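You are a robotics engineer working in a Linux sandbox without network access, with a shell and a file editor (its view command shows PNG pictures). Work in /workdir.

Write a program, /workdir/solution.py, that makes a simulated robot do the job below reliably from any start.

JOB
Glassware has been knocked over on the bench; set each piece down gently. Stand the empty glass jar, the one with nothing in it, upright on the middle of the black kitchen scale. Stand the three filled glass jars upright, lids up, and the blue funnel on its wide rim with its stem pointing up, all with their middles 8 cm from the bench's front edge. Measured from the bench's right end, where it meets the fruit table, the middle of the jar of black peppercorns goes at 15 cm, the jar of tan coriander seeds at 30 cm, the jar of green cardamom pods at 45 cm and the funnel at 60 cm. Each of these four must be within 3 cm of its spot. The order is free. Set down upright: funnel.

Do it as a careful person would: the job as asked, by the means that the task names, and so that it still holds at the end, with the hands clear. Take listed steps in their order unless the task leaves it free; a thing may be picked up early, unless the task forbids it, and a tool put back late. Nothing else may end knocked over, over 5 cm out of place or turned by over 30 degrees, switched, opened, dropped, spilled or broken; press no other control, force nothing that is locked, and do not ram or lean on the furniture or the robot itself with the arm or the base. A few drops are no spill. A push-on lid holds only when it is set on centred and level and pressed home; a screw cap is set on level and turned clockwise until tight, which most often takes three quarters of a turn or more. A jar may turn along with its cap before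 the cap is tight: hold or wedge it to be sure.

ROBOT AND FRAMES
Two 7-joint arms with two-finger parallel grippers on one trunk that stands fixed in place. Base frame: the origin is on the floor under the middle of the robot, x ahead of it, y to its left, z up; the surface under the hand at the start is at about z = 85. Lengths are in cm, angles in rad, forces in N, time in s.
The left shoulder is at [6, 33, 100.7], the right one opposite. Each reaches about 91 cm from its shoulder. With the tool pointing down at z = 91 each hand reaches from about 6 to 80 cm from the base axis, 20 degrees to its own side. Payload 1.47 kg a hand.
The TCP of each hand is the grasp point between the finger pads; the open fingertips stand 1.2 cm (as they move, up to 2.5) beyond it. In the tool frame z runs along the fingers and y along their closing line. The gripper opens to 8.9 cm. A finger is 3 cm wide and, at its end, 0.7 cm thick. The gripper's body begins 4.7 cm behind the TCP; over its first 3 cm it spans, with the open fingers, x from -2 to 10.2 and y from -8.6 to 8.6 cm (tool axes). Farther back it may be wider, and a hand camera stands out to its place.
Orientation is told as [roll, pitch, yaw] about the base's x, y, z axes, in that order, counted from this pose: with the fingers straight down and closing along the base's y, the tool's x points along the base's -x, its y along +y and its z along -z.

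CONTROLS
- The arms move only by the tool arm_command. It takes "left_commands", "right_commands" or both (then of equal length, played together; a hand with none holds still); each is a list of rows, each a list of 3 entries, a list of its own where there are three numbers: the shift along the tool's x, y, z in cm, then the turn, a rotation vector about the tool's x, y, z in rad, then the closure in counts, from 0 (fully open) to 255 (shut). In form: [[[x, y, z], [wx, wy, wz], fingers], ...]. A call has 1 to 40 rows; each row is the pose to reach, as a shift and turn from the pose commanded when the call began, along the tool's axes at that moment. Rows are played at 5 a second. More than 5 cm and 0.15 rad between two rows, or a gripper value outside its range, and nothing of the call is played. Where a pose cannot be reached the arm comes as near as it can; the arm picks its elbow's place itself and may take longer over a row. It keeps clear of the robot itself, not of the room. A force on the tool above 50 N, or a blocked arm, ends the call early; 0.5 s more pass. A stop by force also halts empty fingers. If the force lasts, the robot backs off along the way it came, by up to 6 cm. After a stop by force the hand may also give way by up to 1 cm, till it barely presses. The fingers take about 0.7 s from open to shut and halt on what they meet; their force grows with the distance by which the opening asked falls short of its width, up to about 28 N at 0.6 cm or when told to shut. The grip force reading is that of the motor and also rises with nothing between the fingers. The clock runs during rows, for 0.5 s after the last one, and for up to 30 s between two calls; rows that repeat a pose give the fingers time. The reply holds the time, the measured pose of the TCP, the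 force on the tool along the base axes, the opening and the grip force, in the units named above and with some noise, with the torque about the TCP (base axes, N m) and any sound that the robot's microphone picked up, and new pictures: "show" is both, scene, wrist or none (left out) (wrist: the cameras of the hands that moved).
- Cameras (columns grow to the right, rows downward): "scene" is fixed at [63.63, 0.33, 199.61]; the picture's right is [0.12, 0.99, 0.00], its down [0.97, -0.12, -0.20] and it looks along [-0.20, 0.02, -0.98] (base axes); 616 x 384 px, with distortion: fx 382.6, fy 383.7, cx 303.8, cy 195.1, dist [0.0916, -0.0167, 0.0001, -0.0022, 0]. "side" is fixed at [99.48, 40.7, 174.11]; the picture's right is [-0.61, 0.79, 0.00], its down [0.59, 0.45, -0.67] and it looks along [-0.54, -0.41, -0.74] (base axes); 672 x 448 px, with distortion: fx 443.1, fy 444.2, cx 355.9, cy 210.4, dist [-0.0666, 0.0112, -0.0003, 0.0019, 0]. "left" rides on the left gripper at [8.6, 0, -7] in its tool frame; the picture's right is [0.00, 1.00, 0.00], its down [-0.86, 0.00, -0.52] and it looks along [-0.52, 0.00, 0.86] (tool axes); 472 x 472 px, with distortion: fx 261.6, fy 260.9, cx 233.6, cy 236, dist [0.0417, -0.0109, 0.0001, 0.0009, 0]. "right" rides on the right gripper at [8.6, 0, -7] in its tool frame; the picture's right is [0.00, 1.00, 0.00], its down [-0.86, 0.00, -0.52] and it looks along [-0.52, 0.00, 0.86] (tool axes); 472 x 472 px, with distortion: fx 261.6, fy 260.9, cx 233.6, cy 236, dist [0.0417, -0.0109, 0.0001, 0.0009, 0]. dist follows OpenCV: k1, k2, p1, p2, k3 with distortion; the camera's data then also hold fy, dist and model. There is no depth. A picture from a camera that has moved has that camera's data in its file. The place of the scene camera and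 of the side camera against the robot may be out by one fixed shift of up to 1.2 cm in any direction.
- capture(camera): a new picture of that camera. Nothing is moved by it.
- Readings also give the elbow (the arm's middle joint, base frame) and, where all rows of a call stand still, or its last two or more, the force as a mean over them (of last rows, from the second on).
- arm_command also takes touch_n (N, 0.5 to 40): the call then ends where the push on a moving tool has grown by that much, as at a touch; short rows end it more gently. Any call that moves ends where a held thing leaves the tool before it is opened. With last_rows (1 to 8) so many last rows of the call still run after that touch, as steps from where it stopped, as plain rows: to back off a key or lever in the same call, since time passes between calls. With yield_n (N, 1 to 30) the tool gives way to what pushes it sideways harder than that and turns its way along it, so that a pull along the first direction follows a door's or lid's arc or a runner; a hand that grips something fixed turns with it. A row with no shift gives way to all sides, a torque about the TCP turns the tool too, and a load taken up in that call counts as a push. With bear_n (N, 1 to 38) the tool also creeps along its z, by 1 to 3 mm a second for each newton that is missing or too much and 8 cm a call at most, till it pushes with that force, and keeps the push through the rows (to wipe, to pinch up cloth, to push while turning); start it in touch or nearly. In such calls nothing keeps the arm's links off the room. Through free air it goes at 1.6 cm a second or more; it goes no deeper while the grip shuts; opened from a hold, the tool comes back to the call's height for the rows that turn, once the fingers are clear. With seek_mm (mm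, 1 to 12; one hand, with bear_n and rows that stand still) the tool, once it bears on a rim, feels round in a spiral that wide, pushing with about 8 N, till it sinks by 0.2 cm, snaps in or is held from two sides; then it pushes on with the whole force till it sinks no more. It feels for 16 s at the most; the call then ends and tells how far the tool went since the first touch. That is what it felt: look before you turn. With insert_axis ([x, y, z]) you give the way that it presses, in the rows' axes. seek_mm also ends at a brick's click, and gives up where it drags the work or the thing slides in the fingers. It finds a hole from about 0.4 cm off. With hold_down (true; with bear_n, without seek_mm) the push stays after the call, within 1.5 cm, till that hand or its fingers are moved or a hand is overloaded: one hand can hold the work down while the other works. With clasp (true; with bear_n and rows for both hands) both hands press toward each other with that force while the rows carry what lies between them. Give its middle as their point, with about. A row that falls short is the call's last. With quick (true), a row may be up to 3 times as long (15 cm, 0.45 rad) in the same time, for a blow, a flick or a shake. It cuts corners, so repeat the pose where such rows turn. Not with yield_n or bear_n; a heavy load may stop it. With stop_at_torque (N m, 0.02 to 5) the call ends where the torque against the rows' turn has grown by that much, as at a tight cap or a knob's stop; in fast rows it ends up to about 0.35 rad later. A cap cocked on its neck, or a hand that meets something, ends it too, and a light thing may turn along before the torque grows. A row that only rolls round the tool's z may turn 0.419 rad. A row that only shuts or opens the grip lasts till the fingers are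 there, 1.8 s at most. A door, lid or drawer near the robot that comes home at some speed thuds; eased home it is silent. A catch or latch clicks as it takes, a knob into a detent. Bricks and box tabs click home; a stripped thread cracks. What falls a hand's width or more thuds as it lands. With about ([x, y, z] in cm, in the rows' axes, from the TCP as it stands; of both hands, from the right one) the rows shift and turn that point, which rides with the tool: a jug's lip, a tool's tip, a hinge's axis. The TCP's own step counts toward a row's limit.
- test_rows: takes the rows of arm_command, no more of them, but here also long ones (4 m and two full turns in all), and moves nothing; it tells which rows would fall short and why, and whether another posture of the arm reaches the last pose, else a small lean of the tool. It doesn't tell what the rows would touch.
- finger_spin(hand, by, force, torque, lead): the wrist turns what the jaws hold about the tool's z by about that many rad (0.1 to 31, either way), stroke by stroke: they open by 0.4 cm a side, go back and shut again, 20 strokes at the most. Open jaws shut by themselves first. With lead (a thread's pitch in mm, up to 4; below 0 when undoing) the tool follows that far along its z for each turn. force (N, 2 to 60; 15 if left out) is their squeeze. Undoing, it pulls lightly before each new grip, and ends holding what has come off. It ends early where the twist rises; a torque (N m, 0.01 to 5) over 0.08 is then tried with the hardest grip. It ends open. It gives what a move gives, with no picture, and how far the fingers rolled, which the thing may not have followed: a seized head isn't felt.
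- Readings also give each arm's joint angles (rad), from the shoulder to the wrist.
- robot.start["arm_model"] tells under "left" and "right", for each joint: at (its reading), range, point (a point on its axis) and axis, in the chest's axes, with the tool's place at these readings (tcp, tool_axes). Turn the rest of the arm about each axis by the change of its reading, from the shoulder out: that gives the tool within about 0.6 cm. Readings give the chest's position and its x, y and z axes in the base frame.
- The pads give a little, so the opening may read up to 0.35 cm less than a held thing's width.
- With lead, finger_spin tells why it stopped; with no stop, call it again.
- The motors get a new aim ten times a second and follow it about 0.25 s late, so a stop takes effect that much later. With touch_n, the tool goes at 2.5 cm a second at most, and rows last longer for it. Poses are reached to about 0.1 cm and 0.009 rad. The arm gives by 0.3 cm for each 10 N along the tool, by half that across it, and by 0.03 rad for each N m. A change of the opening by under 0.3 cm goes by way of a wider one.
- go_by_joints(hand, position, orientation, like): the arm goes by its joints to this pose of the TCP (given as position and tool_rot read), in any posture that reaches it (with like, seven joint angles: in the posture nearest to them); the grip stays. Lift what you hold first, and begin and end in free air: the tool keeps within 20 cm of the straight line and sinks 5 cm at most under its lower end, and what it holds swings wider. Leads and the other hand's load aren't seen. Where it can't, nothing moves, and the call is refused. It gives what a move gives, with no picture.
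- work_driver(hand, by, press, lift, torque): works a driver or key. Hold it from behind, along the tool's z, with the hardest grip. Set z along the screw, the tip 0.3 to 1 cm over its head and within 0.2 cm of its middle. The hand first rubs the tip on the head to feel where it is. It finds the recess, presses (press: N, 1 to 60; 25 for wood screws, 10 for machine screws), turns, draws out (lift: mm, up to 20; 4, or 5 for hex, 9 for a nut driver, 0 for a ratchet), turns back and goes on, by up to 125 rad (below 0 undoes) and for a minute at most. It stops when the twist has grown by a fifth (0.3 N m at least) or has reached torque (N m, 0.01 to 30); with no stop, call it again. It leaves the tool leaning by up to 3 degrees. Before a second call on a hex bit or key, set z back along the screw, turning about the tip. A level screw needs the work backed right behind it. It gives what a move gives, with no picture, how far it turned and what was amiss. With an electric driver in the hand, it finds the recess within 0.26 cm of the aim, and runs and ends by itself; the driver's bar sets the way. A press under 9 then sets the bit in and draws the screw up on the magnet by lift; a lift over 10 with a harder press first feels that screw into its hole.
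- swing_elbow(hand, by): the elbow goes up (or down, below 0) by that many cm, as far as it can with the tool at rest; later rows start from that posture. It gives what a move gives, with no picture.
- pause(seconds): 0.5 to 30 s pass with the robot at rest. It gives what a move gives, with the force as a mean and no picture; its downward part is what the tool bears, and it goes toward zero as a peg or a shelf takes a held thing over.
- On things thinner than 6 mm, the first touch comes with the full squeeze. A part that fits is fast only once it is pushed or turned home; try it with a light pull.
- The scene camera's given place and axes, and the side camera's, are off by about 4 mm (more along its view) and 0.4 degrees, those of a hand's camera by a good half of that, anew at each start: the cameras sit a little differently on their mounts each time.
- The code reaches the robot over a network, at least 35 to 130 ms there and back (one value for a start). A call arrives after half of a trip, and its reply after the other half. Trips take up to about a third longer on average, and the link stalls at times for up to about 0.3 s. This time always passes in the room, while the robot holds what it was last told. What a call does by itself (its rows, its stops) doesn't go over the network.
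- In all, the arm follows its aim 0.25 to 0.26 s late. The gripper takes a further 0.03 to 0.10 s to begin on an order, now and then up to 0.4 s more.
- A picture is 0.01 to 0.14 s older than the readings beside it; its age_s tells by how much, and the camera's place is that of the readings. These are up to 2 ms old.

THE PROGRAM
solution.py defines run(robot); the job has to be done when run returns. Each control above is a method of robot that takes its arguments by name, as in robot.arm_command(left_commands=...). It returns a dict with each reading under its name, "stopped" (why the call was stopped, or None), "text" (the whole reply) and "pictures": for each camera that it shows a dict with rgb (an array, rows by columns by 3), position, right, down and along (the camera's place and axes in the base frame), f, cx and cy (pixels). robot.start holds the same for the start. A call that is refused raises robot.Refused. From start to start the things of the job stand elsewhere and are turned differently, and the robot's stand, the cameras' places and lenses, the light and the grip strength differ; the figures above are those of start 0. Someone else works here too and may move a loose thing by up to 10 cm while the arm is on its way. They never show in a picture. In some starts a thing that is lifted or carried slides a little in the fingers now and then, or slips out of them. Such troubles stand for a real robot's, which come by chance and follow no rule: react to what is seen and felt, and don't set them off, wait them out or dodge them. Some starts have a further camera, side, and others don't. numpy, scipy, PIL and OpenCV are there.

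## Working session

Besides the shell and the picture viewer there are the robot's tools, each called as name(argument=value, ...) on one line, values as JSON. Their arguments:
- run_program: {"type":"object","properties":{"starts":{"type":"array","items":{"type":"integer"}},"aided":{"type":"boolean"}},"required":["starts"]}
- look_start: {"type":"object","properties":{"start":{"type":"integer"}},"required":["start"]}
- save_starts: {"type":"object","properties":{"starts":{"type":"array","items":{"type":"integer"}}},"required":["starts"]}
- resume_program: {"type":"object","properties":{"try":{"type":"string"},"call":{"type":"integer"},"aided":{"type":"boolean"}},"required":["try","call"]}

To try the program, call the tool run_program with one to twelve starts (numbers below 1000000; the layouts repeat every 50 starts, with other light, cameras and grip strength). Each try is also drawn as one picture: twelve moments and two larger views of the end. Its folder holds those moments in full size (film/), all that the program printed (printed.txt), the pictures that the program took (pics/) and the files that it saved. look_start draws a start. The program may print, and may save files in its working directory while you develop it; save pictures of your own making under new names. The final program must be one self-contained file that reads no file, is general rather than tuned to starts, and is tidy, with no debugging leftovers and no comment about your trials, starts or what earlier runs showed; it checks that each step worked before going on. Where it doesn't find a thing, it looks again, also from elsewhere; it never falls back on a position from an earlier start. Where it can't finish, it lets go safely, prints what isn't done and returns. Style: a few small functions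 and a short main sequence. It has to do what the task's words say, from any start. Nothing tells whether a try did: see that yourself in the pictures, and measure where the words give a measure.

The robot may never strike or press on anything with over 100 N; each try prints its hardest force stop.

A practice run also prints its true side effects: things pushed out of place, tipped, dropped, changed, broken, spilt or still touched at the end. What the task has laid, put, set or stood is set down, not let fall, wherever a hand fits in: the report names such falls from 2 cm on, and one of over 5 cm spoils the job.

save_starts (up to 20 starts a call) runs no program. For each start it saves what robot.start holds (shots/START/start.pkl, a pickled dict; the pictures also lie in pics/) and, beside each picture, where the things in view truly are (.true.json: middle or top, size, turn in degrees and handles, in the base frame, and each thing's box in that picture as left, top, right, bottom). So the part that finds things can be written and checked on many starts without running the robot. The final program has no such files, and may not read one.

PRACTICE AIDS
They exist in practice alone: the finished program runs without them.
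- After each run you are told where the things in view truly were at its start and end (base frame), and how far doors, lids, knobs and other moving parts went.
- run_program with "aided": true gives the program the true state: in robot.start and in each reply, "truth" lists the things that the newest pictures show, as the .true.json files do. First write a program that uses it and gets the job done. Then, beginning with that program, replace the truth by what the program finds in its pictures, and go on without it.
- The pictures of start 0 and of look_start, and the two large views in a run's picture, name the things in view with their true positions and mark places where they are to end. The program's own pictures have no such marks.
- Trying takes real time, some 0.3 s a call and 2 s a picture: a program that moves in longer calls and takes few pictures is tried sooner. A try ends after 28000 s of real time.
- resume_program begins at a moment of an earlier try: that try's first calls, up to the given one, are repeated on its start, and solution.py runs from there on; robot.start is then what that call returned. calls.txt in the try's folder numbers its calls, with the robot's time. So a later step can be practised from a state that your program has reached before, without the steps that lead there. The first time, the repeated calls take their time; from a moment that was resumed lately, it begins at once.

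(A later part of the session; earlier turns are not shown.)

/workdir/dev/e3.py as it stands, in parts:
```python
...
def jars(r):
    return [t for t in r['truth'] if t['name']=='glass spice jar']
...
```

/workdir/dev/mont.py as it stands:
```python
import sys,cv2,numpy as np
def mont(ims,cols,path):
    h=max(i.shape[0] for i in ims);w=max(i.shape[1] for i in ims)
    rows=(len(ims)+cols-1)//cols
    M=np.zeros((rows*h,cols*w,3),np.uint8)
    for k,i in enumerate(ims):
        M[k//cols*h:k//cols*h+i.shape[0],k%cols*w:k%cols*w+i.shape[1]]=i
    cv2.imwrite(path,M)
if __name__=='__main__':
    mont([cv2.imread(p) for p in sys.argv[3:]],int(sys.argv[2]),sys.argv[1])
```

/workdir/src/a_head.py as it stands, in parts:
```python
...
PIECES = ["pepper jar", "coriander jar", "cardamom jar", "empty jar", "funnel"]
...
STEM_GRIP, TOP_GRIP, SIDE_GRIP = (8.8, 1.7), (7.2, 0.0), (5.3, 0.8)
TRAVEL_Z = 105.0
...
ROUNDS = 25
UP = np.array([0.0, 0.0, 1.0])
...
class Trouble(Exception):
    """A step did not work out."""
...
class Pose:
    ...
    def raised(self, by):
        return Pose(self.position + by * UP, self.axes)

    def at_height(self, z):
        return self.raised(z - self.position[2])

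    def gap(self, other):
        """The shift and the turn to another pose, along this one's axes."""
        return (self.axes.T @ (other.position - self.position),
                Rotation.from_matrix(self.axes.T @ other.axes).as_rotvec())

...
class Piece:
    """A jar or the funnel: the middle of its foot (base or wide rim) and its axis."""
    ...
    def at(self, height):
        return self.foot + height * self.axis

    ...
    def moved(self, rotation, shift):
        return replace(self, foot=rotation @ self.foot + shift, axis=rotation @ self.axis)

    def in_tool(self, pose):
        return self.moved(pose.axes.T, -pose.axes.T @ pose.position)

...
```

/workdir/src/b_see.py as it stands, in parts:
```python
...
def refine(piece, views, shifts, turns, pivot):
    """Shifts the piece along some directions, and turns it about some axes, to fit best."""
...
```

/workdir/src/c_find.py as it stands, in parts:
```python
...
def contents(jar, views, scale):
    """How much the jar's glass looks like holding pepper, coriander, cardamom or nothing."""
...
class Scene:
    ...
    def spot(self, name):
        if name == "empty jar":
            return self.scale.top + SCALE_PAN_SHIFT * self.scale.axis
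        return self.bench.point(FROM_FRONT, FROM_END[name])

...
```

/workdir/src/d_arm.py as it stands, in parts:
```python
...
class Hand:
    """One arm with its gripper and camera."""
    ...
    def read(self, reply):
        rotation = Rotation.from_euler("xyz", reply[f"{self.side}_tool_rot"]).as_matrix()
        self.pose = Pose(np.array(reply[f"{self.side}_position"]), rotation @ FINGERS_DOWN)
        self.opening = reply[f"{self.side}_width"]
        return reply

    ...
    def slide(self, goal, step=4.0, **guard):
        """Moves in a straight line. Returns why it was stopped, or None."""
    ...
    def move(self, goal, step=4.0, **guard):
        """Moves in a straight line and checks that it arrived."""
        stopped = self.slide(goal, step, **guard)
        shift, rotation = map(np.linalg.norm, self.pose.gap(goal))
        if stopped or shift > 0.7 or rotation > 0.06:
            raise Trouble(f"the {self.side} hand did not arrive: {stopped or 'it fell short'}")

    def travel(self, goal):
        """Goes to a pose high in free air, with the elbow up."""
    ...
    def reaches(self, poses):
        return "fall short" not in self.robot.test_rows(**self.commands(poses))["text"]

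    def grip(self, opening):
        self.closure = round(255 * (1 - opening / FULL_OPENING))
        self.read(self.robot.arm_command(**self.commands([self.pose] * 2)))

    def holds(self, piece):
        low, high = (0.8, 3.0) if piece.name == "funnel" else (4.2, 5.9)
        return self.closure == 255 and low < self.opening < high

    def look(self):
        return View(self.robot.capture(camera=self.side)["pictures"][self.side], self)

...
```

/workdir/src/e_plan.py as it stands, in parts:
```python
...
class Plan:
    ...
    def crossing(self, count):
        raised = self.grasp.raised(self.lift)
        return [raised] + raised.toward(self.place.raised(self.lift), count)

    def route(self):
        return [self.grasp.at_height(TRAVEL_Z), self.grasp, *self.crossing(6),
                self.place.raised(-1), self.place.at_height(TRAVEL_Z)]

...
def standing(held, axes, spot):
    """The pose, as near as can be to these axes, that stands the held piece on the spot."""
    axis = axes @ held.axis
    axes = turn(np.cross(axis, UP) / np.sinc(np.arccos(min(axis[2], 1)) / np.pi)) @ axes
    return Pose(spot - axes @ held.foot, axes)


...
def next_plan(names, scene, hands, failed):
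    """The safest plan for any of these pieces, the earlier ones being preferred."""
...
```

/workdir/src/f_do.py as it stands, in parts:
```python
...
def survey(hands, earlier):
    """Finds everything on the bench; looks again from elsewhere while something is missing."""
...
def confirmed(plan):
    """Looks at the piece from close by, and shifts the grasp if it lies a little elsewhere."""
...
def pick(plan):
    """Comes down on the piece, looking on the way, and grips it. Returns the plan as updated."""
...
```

```bash
cd /workdir && cat src/c_find.py
```

```text
# ---------------------------------------------------------------- what is on the bench

GRID = np.moveaxis(np.mgrid[10:105, -80:80, 0:20], 0, -1) + UP * (BENCH_Z + 0.5)
PLAN_STEP = 0.25
PLAN = np.moveaxis(np.mgrid[10:81:PLAN_STEP, -75:65:PLAN_STEP, 0:1], 0, -1)[:, :, 0]


def count_views(views, points, *maps):
    """For each of the named maps, its sum over the views at these points."""
    return np.sum([view.sample(points, *(getattr(view, name) for name in maps))
                   for view in views], axis=0, dtype=np.float32)


@dataclass
class Bench:
    """The bench's front right corner, and the directions into it and along its front edge."""
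    corner: np.ndarray
    inward: np.ndarray
    along: np.ndarray

    def measure(self, points):
        return (points - self.corner) @ self.inward, (points - self.corner) @ self.along

    def point(self, from_front, from_end):
        return self.corner + from_front * self.inward + from_end * self.along


def find_bench(views):
    """Fits the front edge, and the right end at the foot of the fruit table's rim."""
    wood, seen = count_views(views, PLAN + UP * BENCH_Z, "bench", "open")
    bare = ndimage.median_filter((seen > 0) & (wood > 0.7 * seen), 3)
    deep, wide = (ndimage.grey_opening(bare, size) for size in ((17, 7), (5, 33)))
    columns, rows = (np.flatnonzero(area)[::4] for area in (deep.any(axis=0), wide.any(axis=1)))
    if min(len(columns), len(rows)) < 25:
        raise Trouble("the bench is not in sight")
    front = PLAN[deep.argmax(axis=0)[columns], columns]
    slope, offset = stats.siegelslopes(front[:, 0], front[:, 1])
    inward, along = heading(-np.arctan(slope)), heading(np.pi / 2 - np.arctan(slope))
    end = PLAN[rows, wide.argmax(axis=1)[rows]] @ along
    if max(np.median(np.abs(front[:, 0] - slope * front[:, 1] - offset)),
           np.median(np.abs(end - np.median(end)))) > 0.8:
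        raise Trouble("the bench's edges are not clear")
    corner = (offset - PLAN_STEP / 2) * inward[0] * inward + (np.median(end) - RIM_SHADOW) * along
    return Bench(corner + UP * BENCH_Z, inward, along)


@dataclass
class Scale:
    """The middle of the scale's top, and its long axis, pointing away from the display."""
    top: np.ndarray
    axis: np.ndarray

    @property
    def sides(self):
        return np.array([self.axis, np.cross(UP, self.axis)])

    def corners(self):
        return self.top + np.array(list(itertools.product((-0.5, 0.5), repeat=2))) * SCALE_SIZE[:2] @ self.sides

    def covers(self, points, margin=0.0):
        return (np.abs((points - self.top) @ self.sides.T) < SCALE_SIZE[:2] / 2 + margin).all(axis=-1)


def find_scale(views, bench):
    """Finds the black rectangle of the scale's size."""
    points = PLAN + UP * (BENCH_Z + SCALE_SIZE[2])
    wood, dark = count_views(views, points, "bench", "dark")
    black = np.where(wood > 0, -1.0, np.where(dark > 0, 1.0, -0.3)).astype(np.float32)
    black[np.minimum(*bench.measure(points)) < 0] = -0.1
    patch = np.moveaxis(np.mgrid[-60:61, -60:61, 0:1], 0, -1)[:, :, 0] * PLAN_STEP
    options = []
    for angle in np.radians(np.arange(-90, 90, 2)):
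        shape = Scale(np.zeros(3), heading(angle)).covers(patch).astype(np.float32)
        fit = cv2.filter2D(black, -1, shape / shape.sum(), borderType=cv2.BORDER_CONSTANT)
        options.append((fit.max(), points[fit > fit.max() - 0.003].mean(axis=0), angle))
    fit, top, angle = max(options, key=lambda option: option[0])
    if fit < 0.3:
        raise Trouble("the scale is not in sight")
    return Scale(top, heading(angle))


def find_heights(views, bench, scale):
    """How high things may stand over each cell: up to where some view sees the bench."""
    wood, = count_views(views, GRID, "bench")
    heights = ndimage.grey_opening(np.cumprod(wood == 0, axis=2).sum(axis=2), (2, 2))
    from_front, from_end = bench.measure(GRID[:, :, 0])
    heights[scale.covers(GRID[:, :, 0], 0.7)] = np.ceil(SCALE_SIZE[2])
    heights[from_front < 1] = 0
    return np.where(from_end < 1, np.maximum(heights, RIM_HEIGHT), heights)


def colour_peaks(views, colour, height, blur, bench, scale):
    """The places in reach, that high over the bench or the scale, that show this colour."""
    points = PLAN[::2, ::2] + UP * (BENCH_Z + height)
    points[scale.covers(points), 2] += SCALE_SIZE[2]
    total, seen = count_views(views, points, colour, "open")
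    agreed = ndimage.gaussian_filter(total / (seen + 1), blur / (2 * PLAN_STEP))
    peaks = (agreed == ndimage.maximum_filter(agreed, 9)) & (agreed > -0.15)
    peaks &= (np.minimum(*bench.measure(points)) > 0) & (seen > 0)
    return points[peaks][np.argsort(-agreed[peaks])]


def guesses(name, views, bench, scale):
    """Rough poses, standing and lying, that put the lid or the cone on its colour."""
    colour, slope, mark, blur, places, tries = (
        ("blue", FUNNEL_SLOPE, 2.5, 2.0, 2, 4) if name == "funnel" else ("lid", 0, 8.6, 0.8, 20, 2))
    lying = [heading(a) * np.cos(slope) - UP * np.sin(slope) for a in np.arange(16) * np.pi / 8]
    for axes in ([UP], lying):
        height = Piece(name, np.zeros(3), axes[0]).resting(0).at(mark)[2]
        for point in colour_peaks(views, colour, height, blur, bench, scale)[:places]:
            poses = [Piece(name, point - mark * axis, axis) for axis in axes]
            yield from sorted(poses, key=lambda pose: -match(pose, views))[:tries]


def isolation(piece, heights):
    """The share of the piece's surroundings that is bare bench or the scale."""
    footprint = piece.covers(GRID, 0.5).any(axis=2)
    ring = ndimage.binary_dilation(footprint, iterations=2) & ~footprint
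    return np.mean(heights[ring] < 3)


def gilding(jar, views):
    """The share of the jar's lid that shows gold, as glare on steel or paper does not."""
    gold, seen = count_views(views, jar.rings([(7.9, 2.3), (8.6, 2.3)], 12), "gold", "open")
    return gold.sum() / (seen.sum() + 10)


def sightings(name, views, bench, scale, heights):
    """The distinct pieces of one shape that the views show, each with how clearly."""
    fits = [slide_to_fit(guess, views) for guess in guesses(name, views, bench, scale)
            if match(guess, views) > 0.1]
    rated = [(match(piece, views) * isolation(piece, heights)
              * (1 if name == "funnel" else min(1, 4 * gilding(piece, views))), piece) for piece in fits]
    kept = []
    for clearness, piece in sorted(rated, key=lambda entry: -entry[0]):
        spine = np.array([piece.at(height) for height in np.linspace(1, piece.length - 1, 4)])
        if clearness > 0.26 and not any(other.covers(spine, 1.2).any() for _, other in kept):
            kept.append((clearness, piece))
    return kept


def contents(jar, views, scale):
    """How much the jar's glass looks like holding pepper, coriander, cardamom or nothing."""
    samples = [np.zeros((1, 3))]
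    for view in views:
        drawn = view.draw(jar)
        if drawn is None:
            continue
        window, (glass, lid), _, zoom = drawn
        brush = np.ones((int(0.7 * zoom) | 1,) * 2, np.uint8)
        inside = (cv2.erode(glass, brush) > 0.5) & (cv2.dilate(lid, brush) < 0.5)
        around = (np.maximum(glass, lid) == 0) & view.open[window]
        if around.any():
            tan, green, light = view.tan[window], view.green[window], view.light[window]
            black = np.clip(2.5 - 3.3 * light / np.median(light[around]), 0, 1)
            black[tan | green | view.silhouette([scale.corners()])[window]] = 0
            samples.append(np.dstack([black, tan, green])[inside & view.open[window]])
    shares = np.vstack(samples).mean(axis=0)
    return np.append(shares, max(0, 0.4 - 1.5 * shares.sum()))


class Scene:
    """What a survey shows. Earlier places help to tell the jars apart."""

    def __init__(self, views, bench, earlier):
        self.bench = bench
        self.scale = find_scale(views, bench)
        self.heights = find_heights(views, bench, self.scale)
        jars, funnels = (sightings(name, views, bench, self.scale, self.heights)
                         for name in ("jar", "funnel"))
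        self.pieces = {"funnel": funnels[0][1]} if funnels else {}
        scores = np.full((4, len(jars) + 4), 0.4)
        for column, (clearness, jar) in enumerate(jars):
            stayed = [name in earlier and np.linalg.norm(earlier[name].middle - jar.middle) < 3
                      for name in PIECES[:4]]
            looks = contents(jar, views, self.scale)
            scores[:, column] = min(clearness, 0.6) * (1 + looks + 0.4 * np.array(stayed))
        for row, column in zip(*optimize.linear_sum_assignment(scores, maximize=True)):
            if column < len(jars):
                self.pieces[PIECES[row]] = replace(jars[column][1], name=PIECES[row])

    def spot(self, name):
        if name == "empty jar":
            return self.scale.top + SCALE_PAN_SHIFT * self.scale.axis
        return self.bench.point(FROM_FRONT, FROM_END[name])

    def in_place(self, name):
        piece = self.pieces.get(name)
        return bool(piece and piece.upright and np.linalg.norm(piece.foot - self.spot(name)) < 1.5)

    def room_for(self, name):
        """A function: how far points keep from all things but this piece and the bench."""
        own = [piece.covers(GRID, 1.3).any(axis=2) for piece in self.pieces.values()]
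        clutter = np.where(np.any(own, axis=0), 0, self.heights)
        solid = (GRID[..., 2] < BENCH_Z + clutter[..., None]) | (
            self.scale.covers(GRID) & (GRID[..., 2] < self.scale.top[2]))
        for other in self.pieces.values():
            solid |= other.covers(GRID, 0.2) & (other.name != name)
        solid = np.logical_or.accumulate(solid[..., ::-1], axis=2)[..., ::-1]
        solid = np.pad(solid, ((0, 0), (0, 0), (0, 6)))
        distance = np.where(solid, 0.5 - ndimage.distance_transform_edt(solid),
                            ndimage.distance_transform_edt(~solid) - 0.5)
        return lambda points: ndimage.map_coordinates(
            distance, (points - GRID[0, 0, 0]).T, order=1, mode="nearest").min()
```

```bash
cd /workdir && cat src/d_arm.py src/e_plan.py
```

```text
# ---------------------------------------------------------------- arms

class Chain:
    """An arm's kinematics, for many postures at once."""
    SEEDS = np.array([[0, 0.3, 0, 1.2, 0, 1, roll] for roll in (-2, 0, 2)])

    def __init__(self, start, side):
        model = {key: np.array(value) for key, value in start["arm_model"][side].items()}
        chest = Pose(np.array(start["chest position"]), np.array(start["chest axes"]).T)
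        self.zero, self.limits = model["at"], model["range"].T
        self.points, self.axes = chest.carry(model["point"]), model["axis"] @ chest.axes.T
        self.tool = Pose(chest.carry(model["tcp"]), chest.axes @ model["tool_axes"].T)

    def forward(self, joints):
        """The TCP's positions and axes, and the Jacobians with 30 cm counted as one rad."""
        rotation, shift, points, axes = np.tile(np.eye(3), (len(joints), 1, 1)), 0, [], []
        for point, axis, angles in zip(self.points, self.axes, (joints - self.zero).T):
            points.append(rotation @ point + shift)
            axes.append(rotation @ axis)
            rotation = rotation @ turn(np.outer(angles, axis))
            shift = points[-1] - rotation @ point
        position = rotation @ self.tool.position + shift
        jacobian = np.dstack([np.cross(axes, position - points) / 30, axes]).transpose(1, 2, 0)
        return position, rotation @ self.tool.axes, jacobian

    def solve(self, joints, poses, steps):
        """Elbow-up postures at the poses, and their slack to the limits (-1: out of reach)."""
        positions, axes = np.array([p.position for p in poses]), np.array([p.axes for p in poses])
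        for left in range(steps, 0, -1):
            position, tool, jacobian = self.forward(joints)
            error = np.hstack([(positions - position) / 30,
                               Rotation.from_matrix(axes @ tool.transpose(0, 2, 1)).as_rotvec()])
            pull = joints[..., None] * np.eye(7)[:, [2]] * (-0.2 if left > 4 else 0)
            across = jacobian.transpose(0, 2, 1)
            change = (pull + across @ np.linalg.solve(
                jacobian @ across + 0.003 * np.eye(6), error[..., None] - jacobian @ pull))[..., 0]
            change /= np.maximum(1, np.abs(change).max(axis=1, keepdims=True) / 0.4)
            joints = np.clip(joints + change, *self.limits)
        slack = np.minimum(joints - self.limits[0], self.limits[1] - joints).min(axis=1)
        return joints, np.where(np.linalg.norm(error, axis=1) < 0.015, slack, -1)

    def postures(self, poses):
        """The best posture at each pose, and its slack."""
        tried = [self.solve(np.tile(seed, (len(poses), 1)), poses, 40) for seed in self.SEEDS]
        joints, slack = map(np.array, zip(*tried))
        return joints[slack.argmax(axis=0), np.arange(len(poses))], slack.max(axis=0)

    def slack_along(self, routes):
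        """The least slack on each of these routes of equally many poses."""
        stations = list(zip(*routes))
        joints, least = self.postures(stations[0])
        for poses in stations[1:]:
            joints, slack = self.solve(joints, poses, 10)
            least = np.minimum(least, slack)
        return least


class Hand:
    """One arm with its gripper and camera."""

    def __init__(self, robot, side):
        self.robot, self.side = robot, side
        self.chain = Chain(robot.start, side)
        self.closure = 0
        self.bench_colour = np.array([160.0, 100.0, 85.0])
        self.read(robot.start)

    def read(self, reply):
        rotation = Rotation.from_euler("xyz", reply[f"{self.side}_tool_rot"]).as_matrix()
        self.pose = Pose(np.array(reply[f"{self.side}_position"]), rotation @ FINGERS_DOWN)
        self.opening = reply[f"{self.side}_width"]
        return reply

    def commands(self, poses):
        rows = [[*(part.tolist() for part in self.pose.gap(pose)), self.closure] for pose in poses]
        return {f"{self.side}_commands": rows}

    def path(self, goal, step):
        shift, rotation = map(np.linalg.norm, self.pose.gap(goal))
        return self.pose.toward(goal, int(max(shift / step, rotation / 0.1)) + 1)

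    def slide(self, goal, step=4.0, **guard):
        """Moves in a straight line. Returns why it was stopped, or None."""
        path = self.path(goal, step)
        for first in range(0, len(path), 40):
            reply = self.robot.arm_command(**self.commands(path[first:first + 40]), **guard)
            if self.read(reply)["stopped"]:
                return reply["stopped"]
        return None

    def move(self, goal, step=4.0, **guard):
        """Moves in a straight line and checks that it arrived."""
        stopped = self.slide(goal, step, **guard)
        shift, rotation = map(np.linalg.norm, self.pose.gap(goal))
        if stopped or shift > 0.7 or rotation > 0.06:
            raise Trouble(f"the {self.side} hand did not arrive: {stopped or 'it fell short'}")

    def travel(self, goal):
        """Goes to a pose high in free air, with the elbow up."""
        self.read(self.robot.go_by_joints(
            hand=self.side, position=goal.position.tolist(),
            orientation=Rotation.from_matrix(goal.axes @ FINGERS_DOWN).as_euler("xyz").tolist(),
            like=self.chain.postures([goal])[0][0].tolist()))
        if np.linalg.norm(goal.position - self.pose.position) > 2:
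            raise Trouble(f"the {self.side} arm did not arrive")

    def reaches(self, poses):
        return "fall short" not in self.robot.test_rows(**self.commands(poses))["text"]

    def grip(self, opening):
        self.closure = round(255 * (1 - opening / FULL_OPENING))
        self.read(self.robot.arm_command(**self.commands([self.pose] * 2)))

    def holds(self, piece):
        low, high = (0.8, 3.0) if piece.name == "funnel" else (4.2, 5.9)
        return self.closure == 255 and low < self.opening < high

    def look(self):
        return View(self.robot.capture(camera=self.side)["pictures"][self.side], self)

    def survey_pose(self, station, shift=(0, 0, 0)):
        *position, pitch = SURVEY[self.side][station]
        return Pose(np.add(position, shift, dtype=float), tool_axes(np.pi, pitch))

    def rest(self):
        """Rises clear of everything and goes to its side of the bench."""
        if self.pose.position[2] < TRAVEL_Z + 3:
            self.slide(self.pose.at_height(TRAVEL_Z + 5), 2.5)
        self.travel(self.survey_pose(-1))
        self.grip(FULL_OPENING)


# ---------------------------------------------------------------- planning

@dataclass
class Plan:
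    """One hand's way to move one piece: down to grasp, up by lift, across, down to place."""
    hand: Hand
    piece: Piece
    grasp: Pose
    place: Pose
    cost: float
    lift: float = 6.0

    def crossing(self, count):
        raised = self.grasp.raised(self.lift)
        return [raised] + raised.toward(self.place.raised(self.lift), count)

    def route(self):
        return [self.grasp.at_height(TRAVEL_Z), self.grasp, *self.crossing(6),
                self.place.raised(-1), self.place.at_height(TRAVEL_Z)]

    def likeness(self, other):
        apart = np.linalg.norm([self.grasp.gap(other.grasp)[1], self.place.gap(other.place)[1]])
        return max(0, 1 - apart) * (self.hand is other.hand and self.piece.name == other.piece.name)


def grasps(piece):
    """Poses with level jaws round a jar's body or the funnel's stem."""
    if piece.upright:
        stances = itertools.product(range(0, 360, 30), (-40, -20, 0))
    else:
        along = np.degrees(np.arctan2(piece.axis[1], piece.axis[0]))
        stances = itertools.product((along, along + 180), range(-65, 46, 10))
    height, back = (STEM_GRIP if piece.name == "funnel" else TOP_GRIP if piece.upright else SIDE_GRIP)
    for stance in stances:
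        axes = tool_axes(*np.radians(stance))
        yield Pose(piece.at(height) - back * axes[:, 2], axes)


def standing(held, axes, spot):
    """The pose, as near as can be to these axes, that stands the held piece on the spot."""
    axis = axes @ held.axis
    axes = turn(np.cross(axis, UP) / np.sinc(np.arccos(min(axis[2], 1)) / np.pi)) @ axes
    return Pose(spot - axes @ held.foot, axes)


def crowding(clearance):
    """The cost of passing things at this distance."""
    return np.inf if clearance < -0.6 else 0.5 * max(0, 2.2 - clearance) ** 2


def grasp_and_place(piece, spot, room):
    """The pairs of poses at which the open hand fits, each with its cost."""
    outline = hand_points(piece.opening)

    def cost(pose):
        points = pose.carry(outline)
        over_bench = points[outline[:, 2] < -2.5, 2].min() - BENCH_Z
        return crowding(room(points)) + crowding(over_bench - 1.2) + 2 * (1 + pose.axes[2, 2])

    for grasp in grasps(piece):
        if cost(grasp) == np.inf or piece.covers(grasp.carry(outline), 0.1).any():
            continue
        for spin in np.arange(12) * np.pi / 6:
            place = standing(piece.in_tool(grasp), turn(UP * spin) @ grasp.axes, spot)
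            total = cost(grasp) + cost(place) + 0.2 * np.linalg.norm(grasp.gap(place)[1])
            if total < np.inf:
                yield grasp, place, total


def with_lift(plan, room):
    """The plan with the lift that best keeps the piece both low and clear of things."""
    held = plan.piece.in_tool(plan.grasp).surface()
    body = np.vstack([held, hand_points(plan.piece.opening - 2.5)[::2]])
    options = []
    for lift in LIFTS:
        points = np.vstack([pose.carry(body) for pose in replace(plan, lift=lift).crossing(16)[2:]])
        clearance = min(room(points), points[:, 2].min() - BENCH_Z)
        options.append(replace(plan, lift=lift, cost=plan.cost + crowding(clearance) + 0.12 * lift))
    return min(options, key=lambda option: option.cost)


def plans_for(name, scene, hands, failed):
    """The best few plans to put this piece on its spot; none if the spot is taken."""
    piece, spot, room = scene.pieces[name], scene.spot(name), scene.room_for(name)
    options = list(grasp_and_place(piece, spot, room))
    if not options or room(Piece(name, spot + 2.5 * UP, UP).surface()) < 0:
        return []
    plans = []
    for hand in hands:
        drafts = [Plan(hand, piece, *option) for option in options]
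        for plan, slack in zip(drafts, hand.chain.slack_along([p.route() for p in drafts])):
            if slack > 0.05:
                plan.cost += 3 * max(0, 0.55 - slack) + 0.7 * sum(map(plan.likeness, failed))
                plans.append(plan)
    return [with_lift(plan, room) for plan in sorted(plans, key=lambda plan: plan.cost)[:20]]


def next_plan(names, scene, hands, failed):
    """The safest plan for any of these pieces, the earlier ones being preferred."""
    ranked = [(plan.cost + 1.5 * rank + 0.5 * sum(f.piece.name == name for f in failed), plan)
              for rank, name in enumerate(names) if name in scene.pieces
              for plan in plans_for(name, scene, hands, failed) if plan.cost < np.inf]
    if not ranked:
        raise Trouble("no piece that is left is in sight and in reach")
    return min(ranked, key=lambda entry: entry[0])[1]
```

```bash
cd /workdir && cat src/f_do.py dev/wrap.py dev/build.sh dev/util.py
```

```text
# ---------------------------------------------------------------- doing the job

def photograph(hands, shift):
    """Takes both hands through the survey poses and returns their views."""
    views = []
    for station in range(len(SURVEY["left"])):
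        paths = [hand.path(hand.survey_pose(station, shift), 4.0) for hand in hands]
        commands = {}
        for hand, path in zip(hands, paths):
            commands.update(hand.commands(path + path[-1:] * (max(map(len, paths)) - len(path))))
        reply = hands[0].robot.arm_command(**commands, show="wrist")
        for hand in hands:
            hand.read(reply)
            views.append(View(reply["pictures"][hand.side], hand))
    return views


def survey(hands, earlier):
    """Finds everything on the bench; looks again from elsewhere while something is missing."""
    views, scene = [], None
    for shift in SURVEY_SHIFTS:
        views += photograph(hands, shift)
        with contextlib.suppress(Trouble):
            scene = (Scene(views, earlier.bench, earlier.pieces) if earlier
                     else Scene(views, find_bench(views), {}))
            if len(scene.pieces) == len(PIECES):
                break
    if scene is None:
        raise Trouble("the bench's edges or the scale are not in sight")
    return scene


def confirmed(plan):
    """Looks at the piece from close by, and shifts the grasp if it lies a little elsewhere."""
    piece, views = plan.piece, [plan.hand.look()]
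    seen = slide_to_fit(piece, views)
    if match(seen, views) < match(piece, views) + 0.05:
        seen = piece
    spin = turn(UP * np.cross(piece.axis, seen.axis)[2])
    if (match(seen, views) < 0.3 or np.linalg.norm(seen.middle - piece.middle) > 1.5
            or seen.axis @ piece.axis < 0.96):
        raise Trouble(f"the {piece.name} is not where it was seen")
    position = seen.middle + spin @ (plan.grasp.position - piece.middle)
    return replace(plan, piece=seen, grasp=Pose(position, spin @ plan.grasp.axes))


def pick(plan):
    """Comes down on the piece, looking on the way, and grips it. Returns the plan as updated."""
    hand = plan.hand
    hand.grip(plan.piece.opening)
    hand.travel(plan.route()[0])
    if not hand.reaches(plan.route()[1:]):
        raise Trouble(f"the {hand.side} arm cannot take the {plan.piece.name} that way")
    for height in (6.0, 0.0):
        plan = confirmed(plan)
        hand.move(plan.grasp.raised(height), touch_n=5)
    confirmed(plan)
    hand.grip(0)
    if not hand.holds(plan.piece):
        hand.grip(plan.piece.opening)
        raise Trouble(f"the fingers did not close on the {plan.piece.name}")
    return plan


def carry(plan):
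    """Brings the piece upright over its spot. Returns the pose at which it will stand there."""
    hand, held = plan.hand, plan.piece.in_tool(plan.grasp)
    for pose in plan.crossing(1):
        hand.move(pose, 2.0)
        if not hand.holds(held):
            raise Trouble(f"the {held.name} is no longer in the fingers")
    if held.name != "funnel":
        return plan.place
    funnel = held.moved(hand.pose.axes, hand.pose.position)
    seen = refine(funnel, [hand.look()], [funnel.axis], [hand.pose.axes[:, 1]], funnel.at(STEM_GRIP[0]))
    place = standing(seen.in_tool(hand.pose), hand.pose.axes, plan.place.carry(held.foot))
    hand.move(place.raised(2.5), 1.0, touch_n=3)
    return place


def lower(hand, pose):
    """Lets the held piece down slowly until it bears on something near that pose."""
    hand.slide(pose.raised(1), 0.5, touch_n=2)
    if hand.pose.position[2] > pose.position[2] + 2:
        raise Trouble("something is in the way under the piece")
    if not hand.slide(pose.raised(-2.5), 0.25, touch_n=2):
        raise Trouble("the piece found nothing to stand on")


def put_back(plan):
    """Takes a piece that is still in the fingers back to where it was picked up."""
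    hand, raised = plan.hand, plan.grasp.raised(plan.lift)
    for pose in (hand.pose.at_height(max(raised.position[2], hand.pose.position[2] + 2)), raised):
        hand.slide(pose, 2.0)
    if hand.holds(plan.piece):
        with contextlib.suppress(Trouble):
            lower(hand, plan.grasp)
        hand.grip(plan.piece.opening)


def transfer(plan):
    """Moves the piece to its spot and lets go of it there."""
    plan = pick(plan)
    try:
        lower(plan.hand, carry(plan))
    except Trouble:
        if plan.hand.holds(plan.piece):
            put_back(plan)
        raise
    plan.hand.grip(plan.piece.opening)


def run(robot):
    hands = [Hand(robot, side) for side in ("left", "right")]
    scene, plan, failed, left = None, None, [], PIECES
    for rounds_left in range(ROUNDS, -1, -1):
        try:
            for hand in [plan.hand] if plan else hands:
                hand.rest()
            plan = None
            scene = survey(hands, scene)
            left = [name for name in PIECES if not scene.in_place(name)]
            if not left or not rounds_left:
                break
            plan = next_plan(left, scene, hands, failed)
            transfer(plan)
            scene.pieces[plan.piece.name] = Piece(plan.piece.name, scene.spot(plan.piece.name), UP)
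        except (Trouble, robot.Refused) as trouble:
            print(f"Looking again, as {trouble}")
            failed += [plan] if plan else []
    print(f"Not in place: {', '.join(left)}" if left else "All five pieces are in place.")


# ---- practice only
import pickle as _pk, time as _tm, traceback as _tb
_run = run
_LOG = []
class _Rec:
    def __init__(s, robot): s._r = robot; s.start = robot.start; s.Refused = robot.Refused
    def __getattr__(s, name):
        def call(**kw):
            e = dict(call=name, kw=kw, stack=[f.name for f in _tb.extract_stack()[-7:-1]]); _LOG.append(e)
            try: r = getattr(s._r, name)(**kw)
            except s.Refused as x: e['refused'] = str(x); raise
            e['reply'] = {k: v for k, v in r.items() if k != 'pictures'}
            e['pics'] = {k: {a: (b if a != 'rgb' else cv2.imencode('.png', b)[1]) for a, b in v.items()} for k, v in (r.get('pictures') or {}).items()}
            return r
        return call
def _note(f):
    def g(*a):
        r = f(*a)
        if isinstance(r, Plan): _LOG.append(dict(call=f.__name__, name=r.piece.name, side=r.hand.side, foot=r.piece.foot, axis=r.piece.axis, grasp=(r.grasp.position, r.grasp.axes), place=(r.place.position, r.place.axes), lift=r.lift, cost=r.cost))
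        else: _LOG.append(dict(call=f.__name__, pieces={k: (p.foot, p.axis) for k, p in r.pieces.items()}, corner=r.bench.corner, inward=r.bench.inward, scale=(r.scale.top, r.scale.axis), heights=r.heights))
        return r
    return g
next_plan, confirmed, survey = map(_note, (next_plan, confirmed, survey))
def run(robot):
    _LOG.clear()
    try: _run(_Rec(robot))
    finally: _pk.dump(dict(start={k: v for k, v in robot.start.items() if k != 'pictures'}, log=_LOG), open('log.pkl', 'wb'))
cd /workdir; cat src/*.py > solution.py; [ "$1" = final ] || cat dev/wrap.py >> solution.py; python3 -c "import ast;ast.parse(open('/workdir/solution.py').read())"; wc -l solution.py
import numpy as np, cv2, json, glob, pickle, os
from mont import mont
def load(p):
    p=p[:-4] if p.endswith('.png') else p
    d=json.load(open(p+'.json'))
    v={k:(np.array(x) if isinstance(x,list) else x) for k,x in d.items()}
    v['rgb']=cv2.imread(p+'.png')[:,:,::-1].copy(); v['name']=p
    return v
def project(v,P):
    d=P-v['position']; z=np.maximum(d@v['along'],1e-3)
    x,y=d@v['right']/z,d@v['down']/z
    k1,k2,p1,p2,k3=v['dist']; r2=np.minimum(x*x+y*y,2.5); s=1+r2*(k1+r2*(k2+r2*k3))
    return np.stack([v['f']*(x*s+2*p1*x*y+p2*(r2+2*x*x))+v['cx'],v['fy']*(y*s+p1*(r2+2*y*y)+2*p2*x*y)+v['cy']],-1)
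def rings(b,a,prof,n=40):
    u=np.cross(a,[.3,.5,.81]);u/=np.linalg.norm(u);w=np.cross(a,u);t=np.linspace(0,2*np.pi,n,endpoint=False)
    c=np.outer(np.cos(t),u)+np.outer(np.sin(t),w)
    return np.array([b+s*a+r*c for s,r in prof])
def crop_draw(v,b,a,prof,half=60,Z=5):
    R=project(v,rings(b,a,prof)); c=R.reshape(-1,2).mean(0).astype(int)
    M=np.array([[Z,0,(half-c[0])*Z],[0,Z,(half-c[1])*Z]],float)
    im=cv2.warpAffine(v['rgb'][:,:,::-1],M,(2*half*Z,2*half*Z),flags=cv2.INTER_CUBIC)
    R=((R-c+half)*Z).astype(np.int32)
    m=np.zeros(im.shape[:2],np.uint8)
    for i in range(len(R)-1): cv2.fillConvexPoly(m,cv2.convexHull(R[i:i+2].reshape(-1,2)),1)
    cv2.drawContours(im,cv2.findContours(m,cv2.RETR_EXTERNAL,cv2.CHAIN_APPROX_NONE)[0],-1,(255,255,0),1)
    return im
def loadlog(run):
    L=pickle.load(open(f'{run}/log.pkl','rb')); return L
def surveys(run):
    L=loadlog(run); out=[]; prev=None
    for e in L:
        if e['tag']=='survey':
            if prev!='survey': out.append(dict(views=[],truth=None))
            for k,v in e['pics'].items():
                v['cam']=k; out[-1]['views'].append(v)
                if k=='scene': out[-1]['truth']=e['truth']
        prev=e['tag']
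    return out
class FakeHand:
    bench_colour=np.array([160,100,85.])
    def __init__(s,v,w=8.88,p=None,R=None):
        s.opening=w; s.holding=w<6
        if p is None:
            y=np.array(v['right']); z=.856*np.array(v['along'])-.517*np.array(v['down']); R=np.stack([np.cross(y,z),y,z],1); p=v['position']-R@[8.6,0,-7]
        s.position,s.axes=p,R
        import sys; s.pose=sys.modules['S'].Pose(p,R)
def tjar(S,t,name='jar'):
    c=np.array(t['centre']); h=np.radians(t['yaw']-90); tl=np.radians(t['tilt'])
    a=np.array([np.cos(h)*np.sin(tl),np.sin(h)*np.sin(tl),np.cos(tl)])
    return S.Piece(name,c-4.65*a,a)
def overlay(view,pieces,col=(255,255,0),im=None):
    im=view.camera['rgb'][:,:,::-1].copy() if im is None else im
    for p in pieces:
        d=view.draw(p)
        if d: cv2.polylines(im,[(o*16).astype(np.int32) for o in d[2]],True,col,1,cv2.LINE_AA,4)
    return im
def lib(*names):
    import types,sys
    m=types.ModuleType('S'); sys.modules['S']=m
    exec(compile(''.join(open(f).read() for f in sorted(glob.glob('/workdir/src/*.py'))),'/workdir/solution_built.py','exec'),m.__dict__); return m
np.set_printoptions(precision=2,suppress=True,linewidth=170)
def rec(run): return pickle.load(open(f'{run}/log.pkl','rb'))
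def yp(R): return (round(np.degrees(np.arctan2(R[1,1],R[0,1]))-90)%360, round(np.degrees(np.arctan2(-R[2,0],-R[2,2]))))
def hand_of(S,reply,side):
    R=S.Rotation.from_euler('xyz',reply[side+'_tool_rot']).as_matrix()@S.FINGERS_DOWN
    return FakeHand(None,reply[side+'_width'],np.array(reply[side+'_position']),R)
class views_of:
    "index -> list of Views, made when asked for"
    def __init__(s,S,D): s.S,s.D,s.col=S,D,{}
    def __getitem__(s,i):
        L=s.D['log']; last=next((e['reply'] for e in L[i::-1] if 'left_position' in e.get('reply',{})),s.D['start']); out=[]
        for k,v in L[i]['pics'].items():
            if k in('left','right'):
                h=hand_of(s.S,last,k)
                if k in s.col: h.bench_colour=s.col[k]
                V=s.S.View(dict(v,rgb=cv2.imdecode(v['rgb'],1)),h); V.hand=h; V.side=k; s.col[k]=h.bench_colour; out.append(V)
        return out
def rec_surveys(S,run,only=None):
    D=rec(run); VV=views_of(S,D)
    for i,e in enumerate(D['log']):
        if e['call']!='survey' or (only and i not in only): continue
        K=[];k=i-1;T={}
        while 'photograph' in D['log'][k].get('stack',[]):
            K=[k]+K
            for t in D['log'][k]['reply'].get('truth',[]):
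                if t['name'] in('glass spice jar','funnel','packing bench','kitchen scale pan'): T[(t['name'],)+tuple(np.round(t.get('centre',t.get('top'))))]=t
            k-=1
        yield dict(i=i,V=[v for k in K[:5] for v in VV[k]],truth=list(T.values()),got=e)
```

View /workdir/start0/pics/000_scene.png

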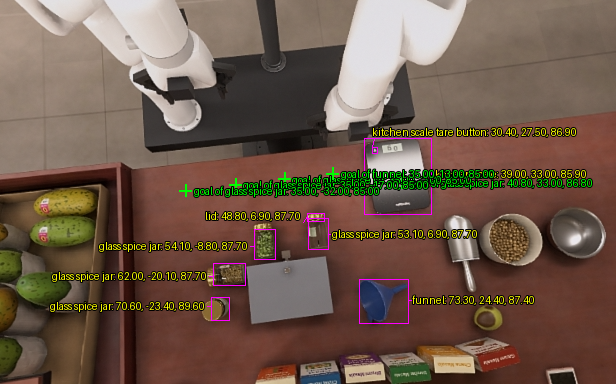

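```bash
cd /workdir && ls runs | tail -12 && cat dev/ls.py dev/t17.py dev/ev2.py dev/ev.sh dev/sv.py && python3 dev/ls.py runs/$(ls runs | grep 008 | head -1) | head -40
```

```text
006_start2
006_start4
006_start7
006_start9
007_start0
007_start2
008_start1
008_start12
008_start18
008_start2
008_start7
008_start9
from util import *
import sys
D=pickle.load(open(sys.argv[1]+'/log.pkl','rb')); a,b=(int(x) for x in sys.argv[2:4]) if len(sys.argv)>2 else (0,0)
side='left';n=0
for i,e in enumerate(D['log']):
    c=e['call']; n+='kw' in e
    if c=='next_plan': side=e['side']; print(i,'PLAN',e['name'],side,e['foot'].round(1),e['axis'].round(2),yp(e['grasp'][1]),yp(e['place'][1]),e['lift'],'%.1f'%e['cost'])
    elif 'refused' in e: print(i,'REFUSED',e['refused'][:200])
    elif a<=i<b:
        if c=='survey': print(i,'survey',{k[:4]:v[0].round(1).tolist() for k,v in e['pieces'].items()})
        elif c=='confirmed': print(i,c,e['foot'].round(1),e['axis'].round(2))
        elif 'photograph' not in e['stack']:
            r=e['reply']
            if side+'_position' in r: print(i,'#%d'%n,e['stack'][-2:],r['time_s'],r[side+'_position'],'w',r[side+'_width'],'F',r[side+'_force'],(r['stopped'] or '')[8:70])
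            else: print(i,c,r['text'][:150] if c=='test_rows' else '')
from util import *
import time,sys
S=lib()
class R: pass
for run in sorted(glob.glob('runs/006_*'))[int(sys.argv[1])::2]:
    n=run.split('start')[1]; r=R(); r.start=pickle.load(open(f'shots/{n}/start.pkl','rb'))
    hands=[S.Hand(r,s) for s in('left','right')]
    sv=surveys(run)[0]; t0=time.time()
    V=[S.View(v,FakeHand(v)) for v in sv['views'] if v['cam']!='scene']
    sc=S.Scene(V,S.find_bench(V),{}); t1=time.time()
    TJ=[tjar(S,t) for t in sv['truth'] if t['name']=='glass spice jar']
    print(n,'errs',{k[:4]:round(float(min(np.linalg.norm(t.middle-p.middle) for t in TJ)),1) for k,p in sc.pieces.items() if k!='funnel'},'%.1fs'%(t1-t0))
    left=list(S.PIECES)
    while left:
        t0=time.time()
        try: p=S.next_plan(left,sc,hands,[])
        except S.Trouble as e: print('   ',left,e); break
        yp=lambda P:(round(np.degrees(np.arctan2(P.axes[1,1],P.axes[0,1]))-90)%360, round(np.degrees(np.arctan2(-P.axes[2,0],-P.axes[2,2]))))
        print('   ',p.piece.name[:4],p.hand.side[0],yp(p.grasp),yp(p.place),p.lift,'%.1f %.1fs'%(p.cost,time.time()-t0))
        left.remove(p.piece.name); sc.heights[p.piece.covers(S.GRID,1.5).any(axis=2)]=0; sc.pieces[p.piece.name]=S.Piece(p.piece.name,sc.spot(p.piece.name),S.UP)
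import pickle,numpy as np
np.set_printoptions(precision=2,suppress=True,linewidth=170)
R=pickle.load(open('out/f0.pkl','rb'))+pickle.load(open('out/f1.pkl','rb'))
f=lambda r:'%s %s %d c%.2f m%.2f %s az%.0f e%.1f %.0f %s g%.2f'%(r[:5]+(r[5].round(),)+r[6:])
print('bench',np.abs([r[2:] for r in R if r[0]=='B']).max(0).ravel(),np.mean([r[2:] for r in R if r[0]=='B'],0).ravel(),'scale',np.abs([r[3] for r in R if r[0]=='S']).max(0),np.mean([r[3] for r in R if r[0]=='S'],0))
for r in R:
    if r[0]=='M': print(r)
T=[r for r in R if r[0]=='T']; print(len(T),'err',np.percentile([r[7] for r in T],[50,95,100]),np.percentile([r[8] for r in T],[50,95,100]))
sc=lambda r:min(r[3],.7)+r[9].max()
for r in sorted(T,key=sc)[:5]: print(f(r))
for r in sorted(T,key=lambda r:r[3])[:3]: print(f(r))
for r in sorted([r for r in R if r[0]=='F'],key=lambda r:-sc(r))[:10]: print(f(r))
print('gild')
for r in sorted(T,key=lambda r:r[10])[:2]: print(f(r))
print('ambiguous')
for r in sorted(T,key=lambda r:np.diff(np.sort(r[9]))[-1])[:4]: print(f(r))
cd /workdir; export OMP_NUM_THREADS=1; python3 dev/ev.py 0 "$@" & python3 dev/ev.py 1 "$@"; wait; python3 dev/ev2.py
from util import *
import sys
S=lib(); D=rec(sys.argv[1]); VV=views_of(S,D); i=int(sys.argv[2]); e=D['log'][i]
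V=[];k=i-1
while 'photograph' in D['log'][k].get('stack',[]): V=VV[k]+V; k-=1
P=[S.Piece(n,*p) for n,p in e['pieces'].items()]
mont([overlay(v,P) for v in V[-10:]],4,'out/a.png')
10 PLAN pepper jar right [ 71.  -26.1  85. ] [0. 0. 1.] (120, 0) (120, 0) 8 1.3
37 PLAN coriander jar right [ 61.4 -20.3  87.6] [ 0.02 -1.    0.  ] (271, -55) (181, 35) 3 2.3
64 PLAN cardamom jar left [ 58.5 -13.7  87.6] [-1. -0.  0.] (180, -55) (180, 35) 4.5 2.1
91 PLAN empty jar left [57.5  1.9 87.6] [-1.  0.  0.] (180, -45) (180, 45) 4.5 2.0
118 PLAN funnel left [73.4 14.1 90.3] [-0.2   0.9  -0.38] (102, -55) (132, 58) 8 4.7
```

```bash
cd /workdir && cp -r src src_bak1 && python3 - <<'E'
import re
def sub(f,a,b):
    s=open(f).read(); assert s.count(a)==1,(f,a,s.count(a)); open(f,'w').write(s.replace(a,b))
sub('src/d_arm.py','''    def holds(self, piece):
        low, high = (0.8, 3.0) if piece.name == "funnel" else (4.2, 5.9)
        return self.closure == 255 and low < self.opening < high
''','''    @property
    def laden(self):
        return self.closure == 255 and self.opening > 0.4

    def check_hold(self, piece):
        low, high = (0.8, 3.0) if piece.name == "funnel" else (4.2, 5.9)
        if not low < self.opening < high:
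            raise Trouble(f"the {piece.name} does not sit between the fingers")
''')
sub('src/d_arm.py','''    def rest(self):
        """Rises clear of everything and goes to its side of the bench."""
        if self.pose.position[2] < TRAVEL_Z + 3:
            self.slide(self.pose.at_height(TRAVEL_Z + 5), 2.5)
''','''    def rise(self, z):
        """Goes straight up to that height, and goes on if a slip stops it on the way."""
        for _ in range(3):
            if self.pose.position[2] < z - 1:
                self.slide(self.pose.at_height(z), 2.5)

    def rest(self):
        """Rises clear of everything and goes to its side of the bench."""
        self.rise(TRAVEL_Z + 5)
''')
sub('src/c_find.py','''    """What a survey shows. Earlier places help to tell the jars apart."""

    def __init__(self, views, bench, earlier):
''','''    """What a survey shows. The places where the jars were last help to tell them apart."""

    def __init__(self, views, bench, last):
''')
sub('src/c_find.py','''            stayed = [name in earlier and np.linalg.norm(earlier[name].middle - jar.middle) < 3
                      for name in PIECES[:4]]
            looks = contents(jar, views, self.scale)
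            scores[:, column] = min(clearness, 0.6) * (1 + looks + 0.4 * np.array(stayed))
''','''            strayed = [np.linalg.norm(last[name].middle - jar.middle) if name in last else 5
                       for name in PIECES[:4]]
            trust = np.interp(strayed, (3, 5, 80), (1.4, 1.0, 0.4))
            scores[:, column] = min(clearness, 0.6) * (trust + contents(jar, views, self.scale))
''')
sub('src/c_find.py','''                self.pieces[PIECES[row]] = replace(jars[column][1], name=PIECES[row])
''','''                self.pieces[PIECES[row]] = replace(jars[column][1], name=PIECES[row])
        self.last = {**last, **self.pieces}
''')
sub('src/f_do.py','earlier.bench, earlier.pieces)','earlier.bench, earlier.last)')
s=open('src/f_do.py').read()
i=s.index('def pick(plan)')
s=s[:i]+'''def approach(plan):
    """Brings the open fingers round the piece, looking on the way. Returns the updated plan."""
    hand = plan.hand
    hand.grip(plan.piece.opening)
    hand.travel(plan.route()[0])
    if not hand.reaches(plan.route()[1:]):
        raise Trouble(f"the {hand.side} arm cannot take the {plan.piece.name} that way")
    for height in (6.0, 0.0):
        plan = confirmed(plan)
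        hand.move(plan.grasp.raised(height), touch_n=5)
    confirmed(plan)
    return plan


def carry(plan):
    """Brings the piece upright over its spot. Returns the pose at which it will stand there."""
    hand, held = plan.hand, plan.piece.in_tool(plan.grasp)
    for pose in plan.crossing(1):
        hand.move(pose, 2.0)
        hand.check_hold(held)
    if held.name != "funnel":
        return plan.place
    funnel = held.moved(hand.pose.axes, hand.pose.position)
    seen = refine(funnel, [hand.look()], [funnel.axis], [hand.pose.axes[:, 1]],
                  funnel.at(STEM_GRIP[0]))
    place = standing(seen.in_tool(hand.pose), hand.pose.axes, plan.place.carry(held.foot))
    hand.move(place.raised(2.5), 1.0, touch_n=3)
    return place


def lower(hand, pose):
    """Lets the held piece down slowly until it bears on something near that pose."""
    hand.slide(pose.raised(1), 0.5, touch_n=2)
    if hand.pose.position[2] > pose.position[2] + 2 or not hand.laden:
        raise Trouble("the piece did not come down freely")
    if not hand.slide(pose.raised(-2.5), 0.25, touch_n=2):
        raise Trouble("the piece found nothing to stand on")


def put_back(plan):
    """Takes a piece that is still in the fingers back to where it was picked up."""
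    hand = plan.hand
    if hand.laden and np.linalg.norm(hand.pose.gap(plan.grasp)[0]) > 1:
        hand.rise(plan.grasp.position[2] + plan.lift)
        if hand.laden:
            hand.slide(plan.grasp.raised(plan.lift), 2.0)
        if hand.laden:
            with contextlib.suppress(Trouble):
                lower(hand, plan.grasp)
    if hand.laden:
        hand.grip(plan.piece.opening)


def transfer(plan):
    """Moves the piece to its spot and lets go of it there."""
    plan = approach(plan)
    try:
        plan.hand.grip(0)
        plan.hand.check_hold(plan.piece)
        lower(plan.hand, carry(plan))
        plan.hand.check_hold(plan.piece)
        plan.hand.grip(plan.piece.opening)
    finally:
        put_back(plan)


def run(robot):
    hands = [Hand(robot, side) for side in ("left", "right")]
    scene, plan, failed, stood, left = None, None, [], set(), PIECES
    for rounds_left in range(ROUNDS, -1, -1):
        try:
            for hand in [plan.hand] if plan else hands:
                hand.rest()
            plan = None
            scene = survey(hands, scene)
            stood = set(filter(scene.in_place, stood))
            left = [name for name in PIECES if name not in stood]
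            if not left or not rounds_left:
                break
            plan = next_plan(left, scene, hands, failed)
            transfer(plan)
            name = plan.piece.name
            scene.last[name] = Piece(name, scene.spot(name), UP)
            stood.add(name)
        except (Trouble, robot.Refused) as trouble:
            print(f"Looking again, as {trouble}")
            failed += [plan] if plan else []
    print(f"Not in place: {', '.join(left)}" if left else "All five pieces are in place.")
'''
open('src/f_do.py','w').write(s)
E
python3 dev/ls.py runs/008_start9 30 75 | head -60
```

```text
10 PLAN pepper jar right [ 66.6 -23.9  85. ] [0. 0. 1.] (300, -20) (300, -20) 8 1.5
30 #26 ['rest', 'grip'] 65.0 [36.0, -39.99, 120.05] w 8.89 F [-0.6, 0.6, -0.2] 
36 survey {'funn': [68.8, 18.9, 90.3], 'pepp': [30.5, -32.4, 85.0], 'cori': [57.2, -15.7, 87.6], 'card': [53.9, -8.9, 87.6], 'empt': [52.7, 6.8, 87.6]}
37 PLAN coriander jar right [ 57.2 -15.7  87.6] [ 0. -1.  0.] (270, -55) (270, 35) 3 2.6
38 #32 ['pick', 'grip'] 90.7 [35.91, -40.04, 120.16] w 7.69 F [0.5, -0.1, -0.5] 
39 #33 ['pick', 'travel'] 93.5 [57.3, -21.71, 105.03] w 7.69 F [-1.0, 0.7, 0.2] 
40 test_rows every row is in reach
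41 capture 
42 confirmed [ 57.3 -15.5  87.6] [-0. -1.  0.]
43 #36 ['move', 'slide'] 98.7 [57.14, -21.46, 93.88] w 7.69 F [0.1, 0.0, 0.4] 
44 capture 
45 confirmed [ 57.3 -15.5  87.6] [-0. -1.  0.]
46 #38 ['move', 'slide'] 101.8 [57.15, -21.29, 88.15] w 7.69 F [0.6, 0.0, 0.6] 
47 capture 
48 confirmed [ 57.3 -15.5  87.6] [-0. -1.  0.]
49 #40 ['pick', 'grip'] 103.8 [57.15, -21.3, 88.21] w 5.26 F [0.2, 0.3, -0.7] 
50 #41 ['move', 'slide'] 104.7 [57.33, -21.42, 90.98] w 5.26 F [-0.3, 0.6, -2.0] 
51 #42 ['move', 'slide'] 108.5 [30.19, -16.81, 94.22] w 5.26 F [0.0, -0.6, -0.8] 
52 #43 ['lower', 'slide'] 110.1 [30.05, -16.64, 91.73] w 5.26 F [-0.5, -0.1, -1.5] 
53 #44 ['lower', 'slide'] 111.9 [30.09, -16.72, 90.78] w 5.26 F [-0.8, -0.6, 1.0] in row 6 (right hand): the force on the tool changed by as muc
54 #45 ['transfer', 'grip'] 113.2 [30.09, -16.72, 90.78] w 7.76 F [-0.7, 0.4, 1.0] 
55 #46 ['rest', 'slide'] 115.4 [30.09, -16.95, 110.09] w 7.76 F [1.5, 0.0, 0.5] 
56 #47 ['rest', 'travel'] 117.7 [35.98, -39.89, 120.02] w 7.76 F [0.8, -0.3, -0.5] 
57 #48 ['rest', 'grip'] 119.6 [35.98, -40.0, 119.99] w 8.87 F [-0.3, -0.4, 0.1] 
63 survey {'funn': [68.9, 19.0, 90.3], 'pepp': [30.5, -32.4, 85.0], 'cori': [30.2, -17.4, 85.0], 'card': [53.9, -8.9, 87.6], 'empt': [52.7, 6.8, 87.6]}
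64 PLAN cardamom jar left [53.9 -8.9 87.6] [-1.  0.  0.] (180, -55) (180, 35) 4.5 2.1
65 #54 ['pick', 'grip'] 143.8 [36.05, 41.98, 120.02] w 7.68 F [0.8, -0.4, 0.2] 
66 #55 ['pick', 'travel'] 146.6 [47.91, -8.87, 104.96] w 7.68 F [0.1, 1.0, 0.0] 
67 test_rows every row is in reach
68 capture 
69 confirmed [53.5 -8.5 87.6] [-1.  0.  0.]
70 #58 ['move', 'slide'] 151.7 [47.53, -8.38, 94.05] w 7.68 F [-0.9, 0.8, -0.5] 
71 capture 
72 confirmed [53.5 -8.5 87.6] [-1.  0.  0.]
73 #60 ['move', 'slide'] 154.8 [47.37, -8.41, 88.08] w 7.68 F [0.2, -0.1, 0.2] 
74 capture 
91 PLAN empty jar left [52.7  6.9 87.6] [-1.  0.  0.] (180, -45) (180, 45) 4.5 2.0
114 PLAN empty jar left [53.3 10.3 87.6] [-1.   -0.01  0.  ] (181, -45) (121, 45) 4.5 2.1
141 PLAN funnel left [68.8 19.  90.3] [-0.21  0.9  -0.38] (103, -55) (133, 58) 8 3.2
```

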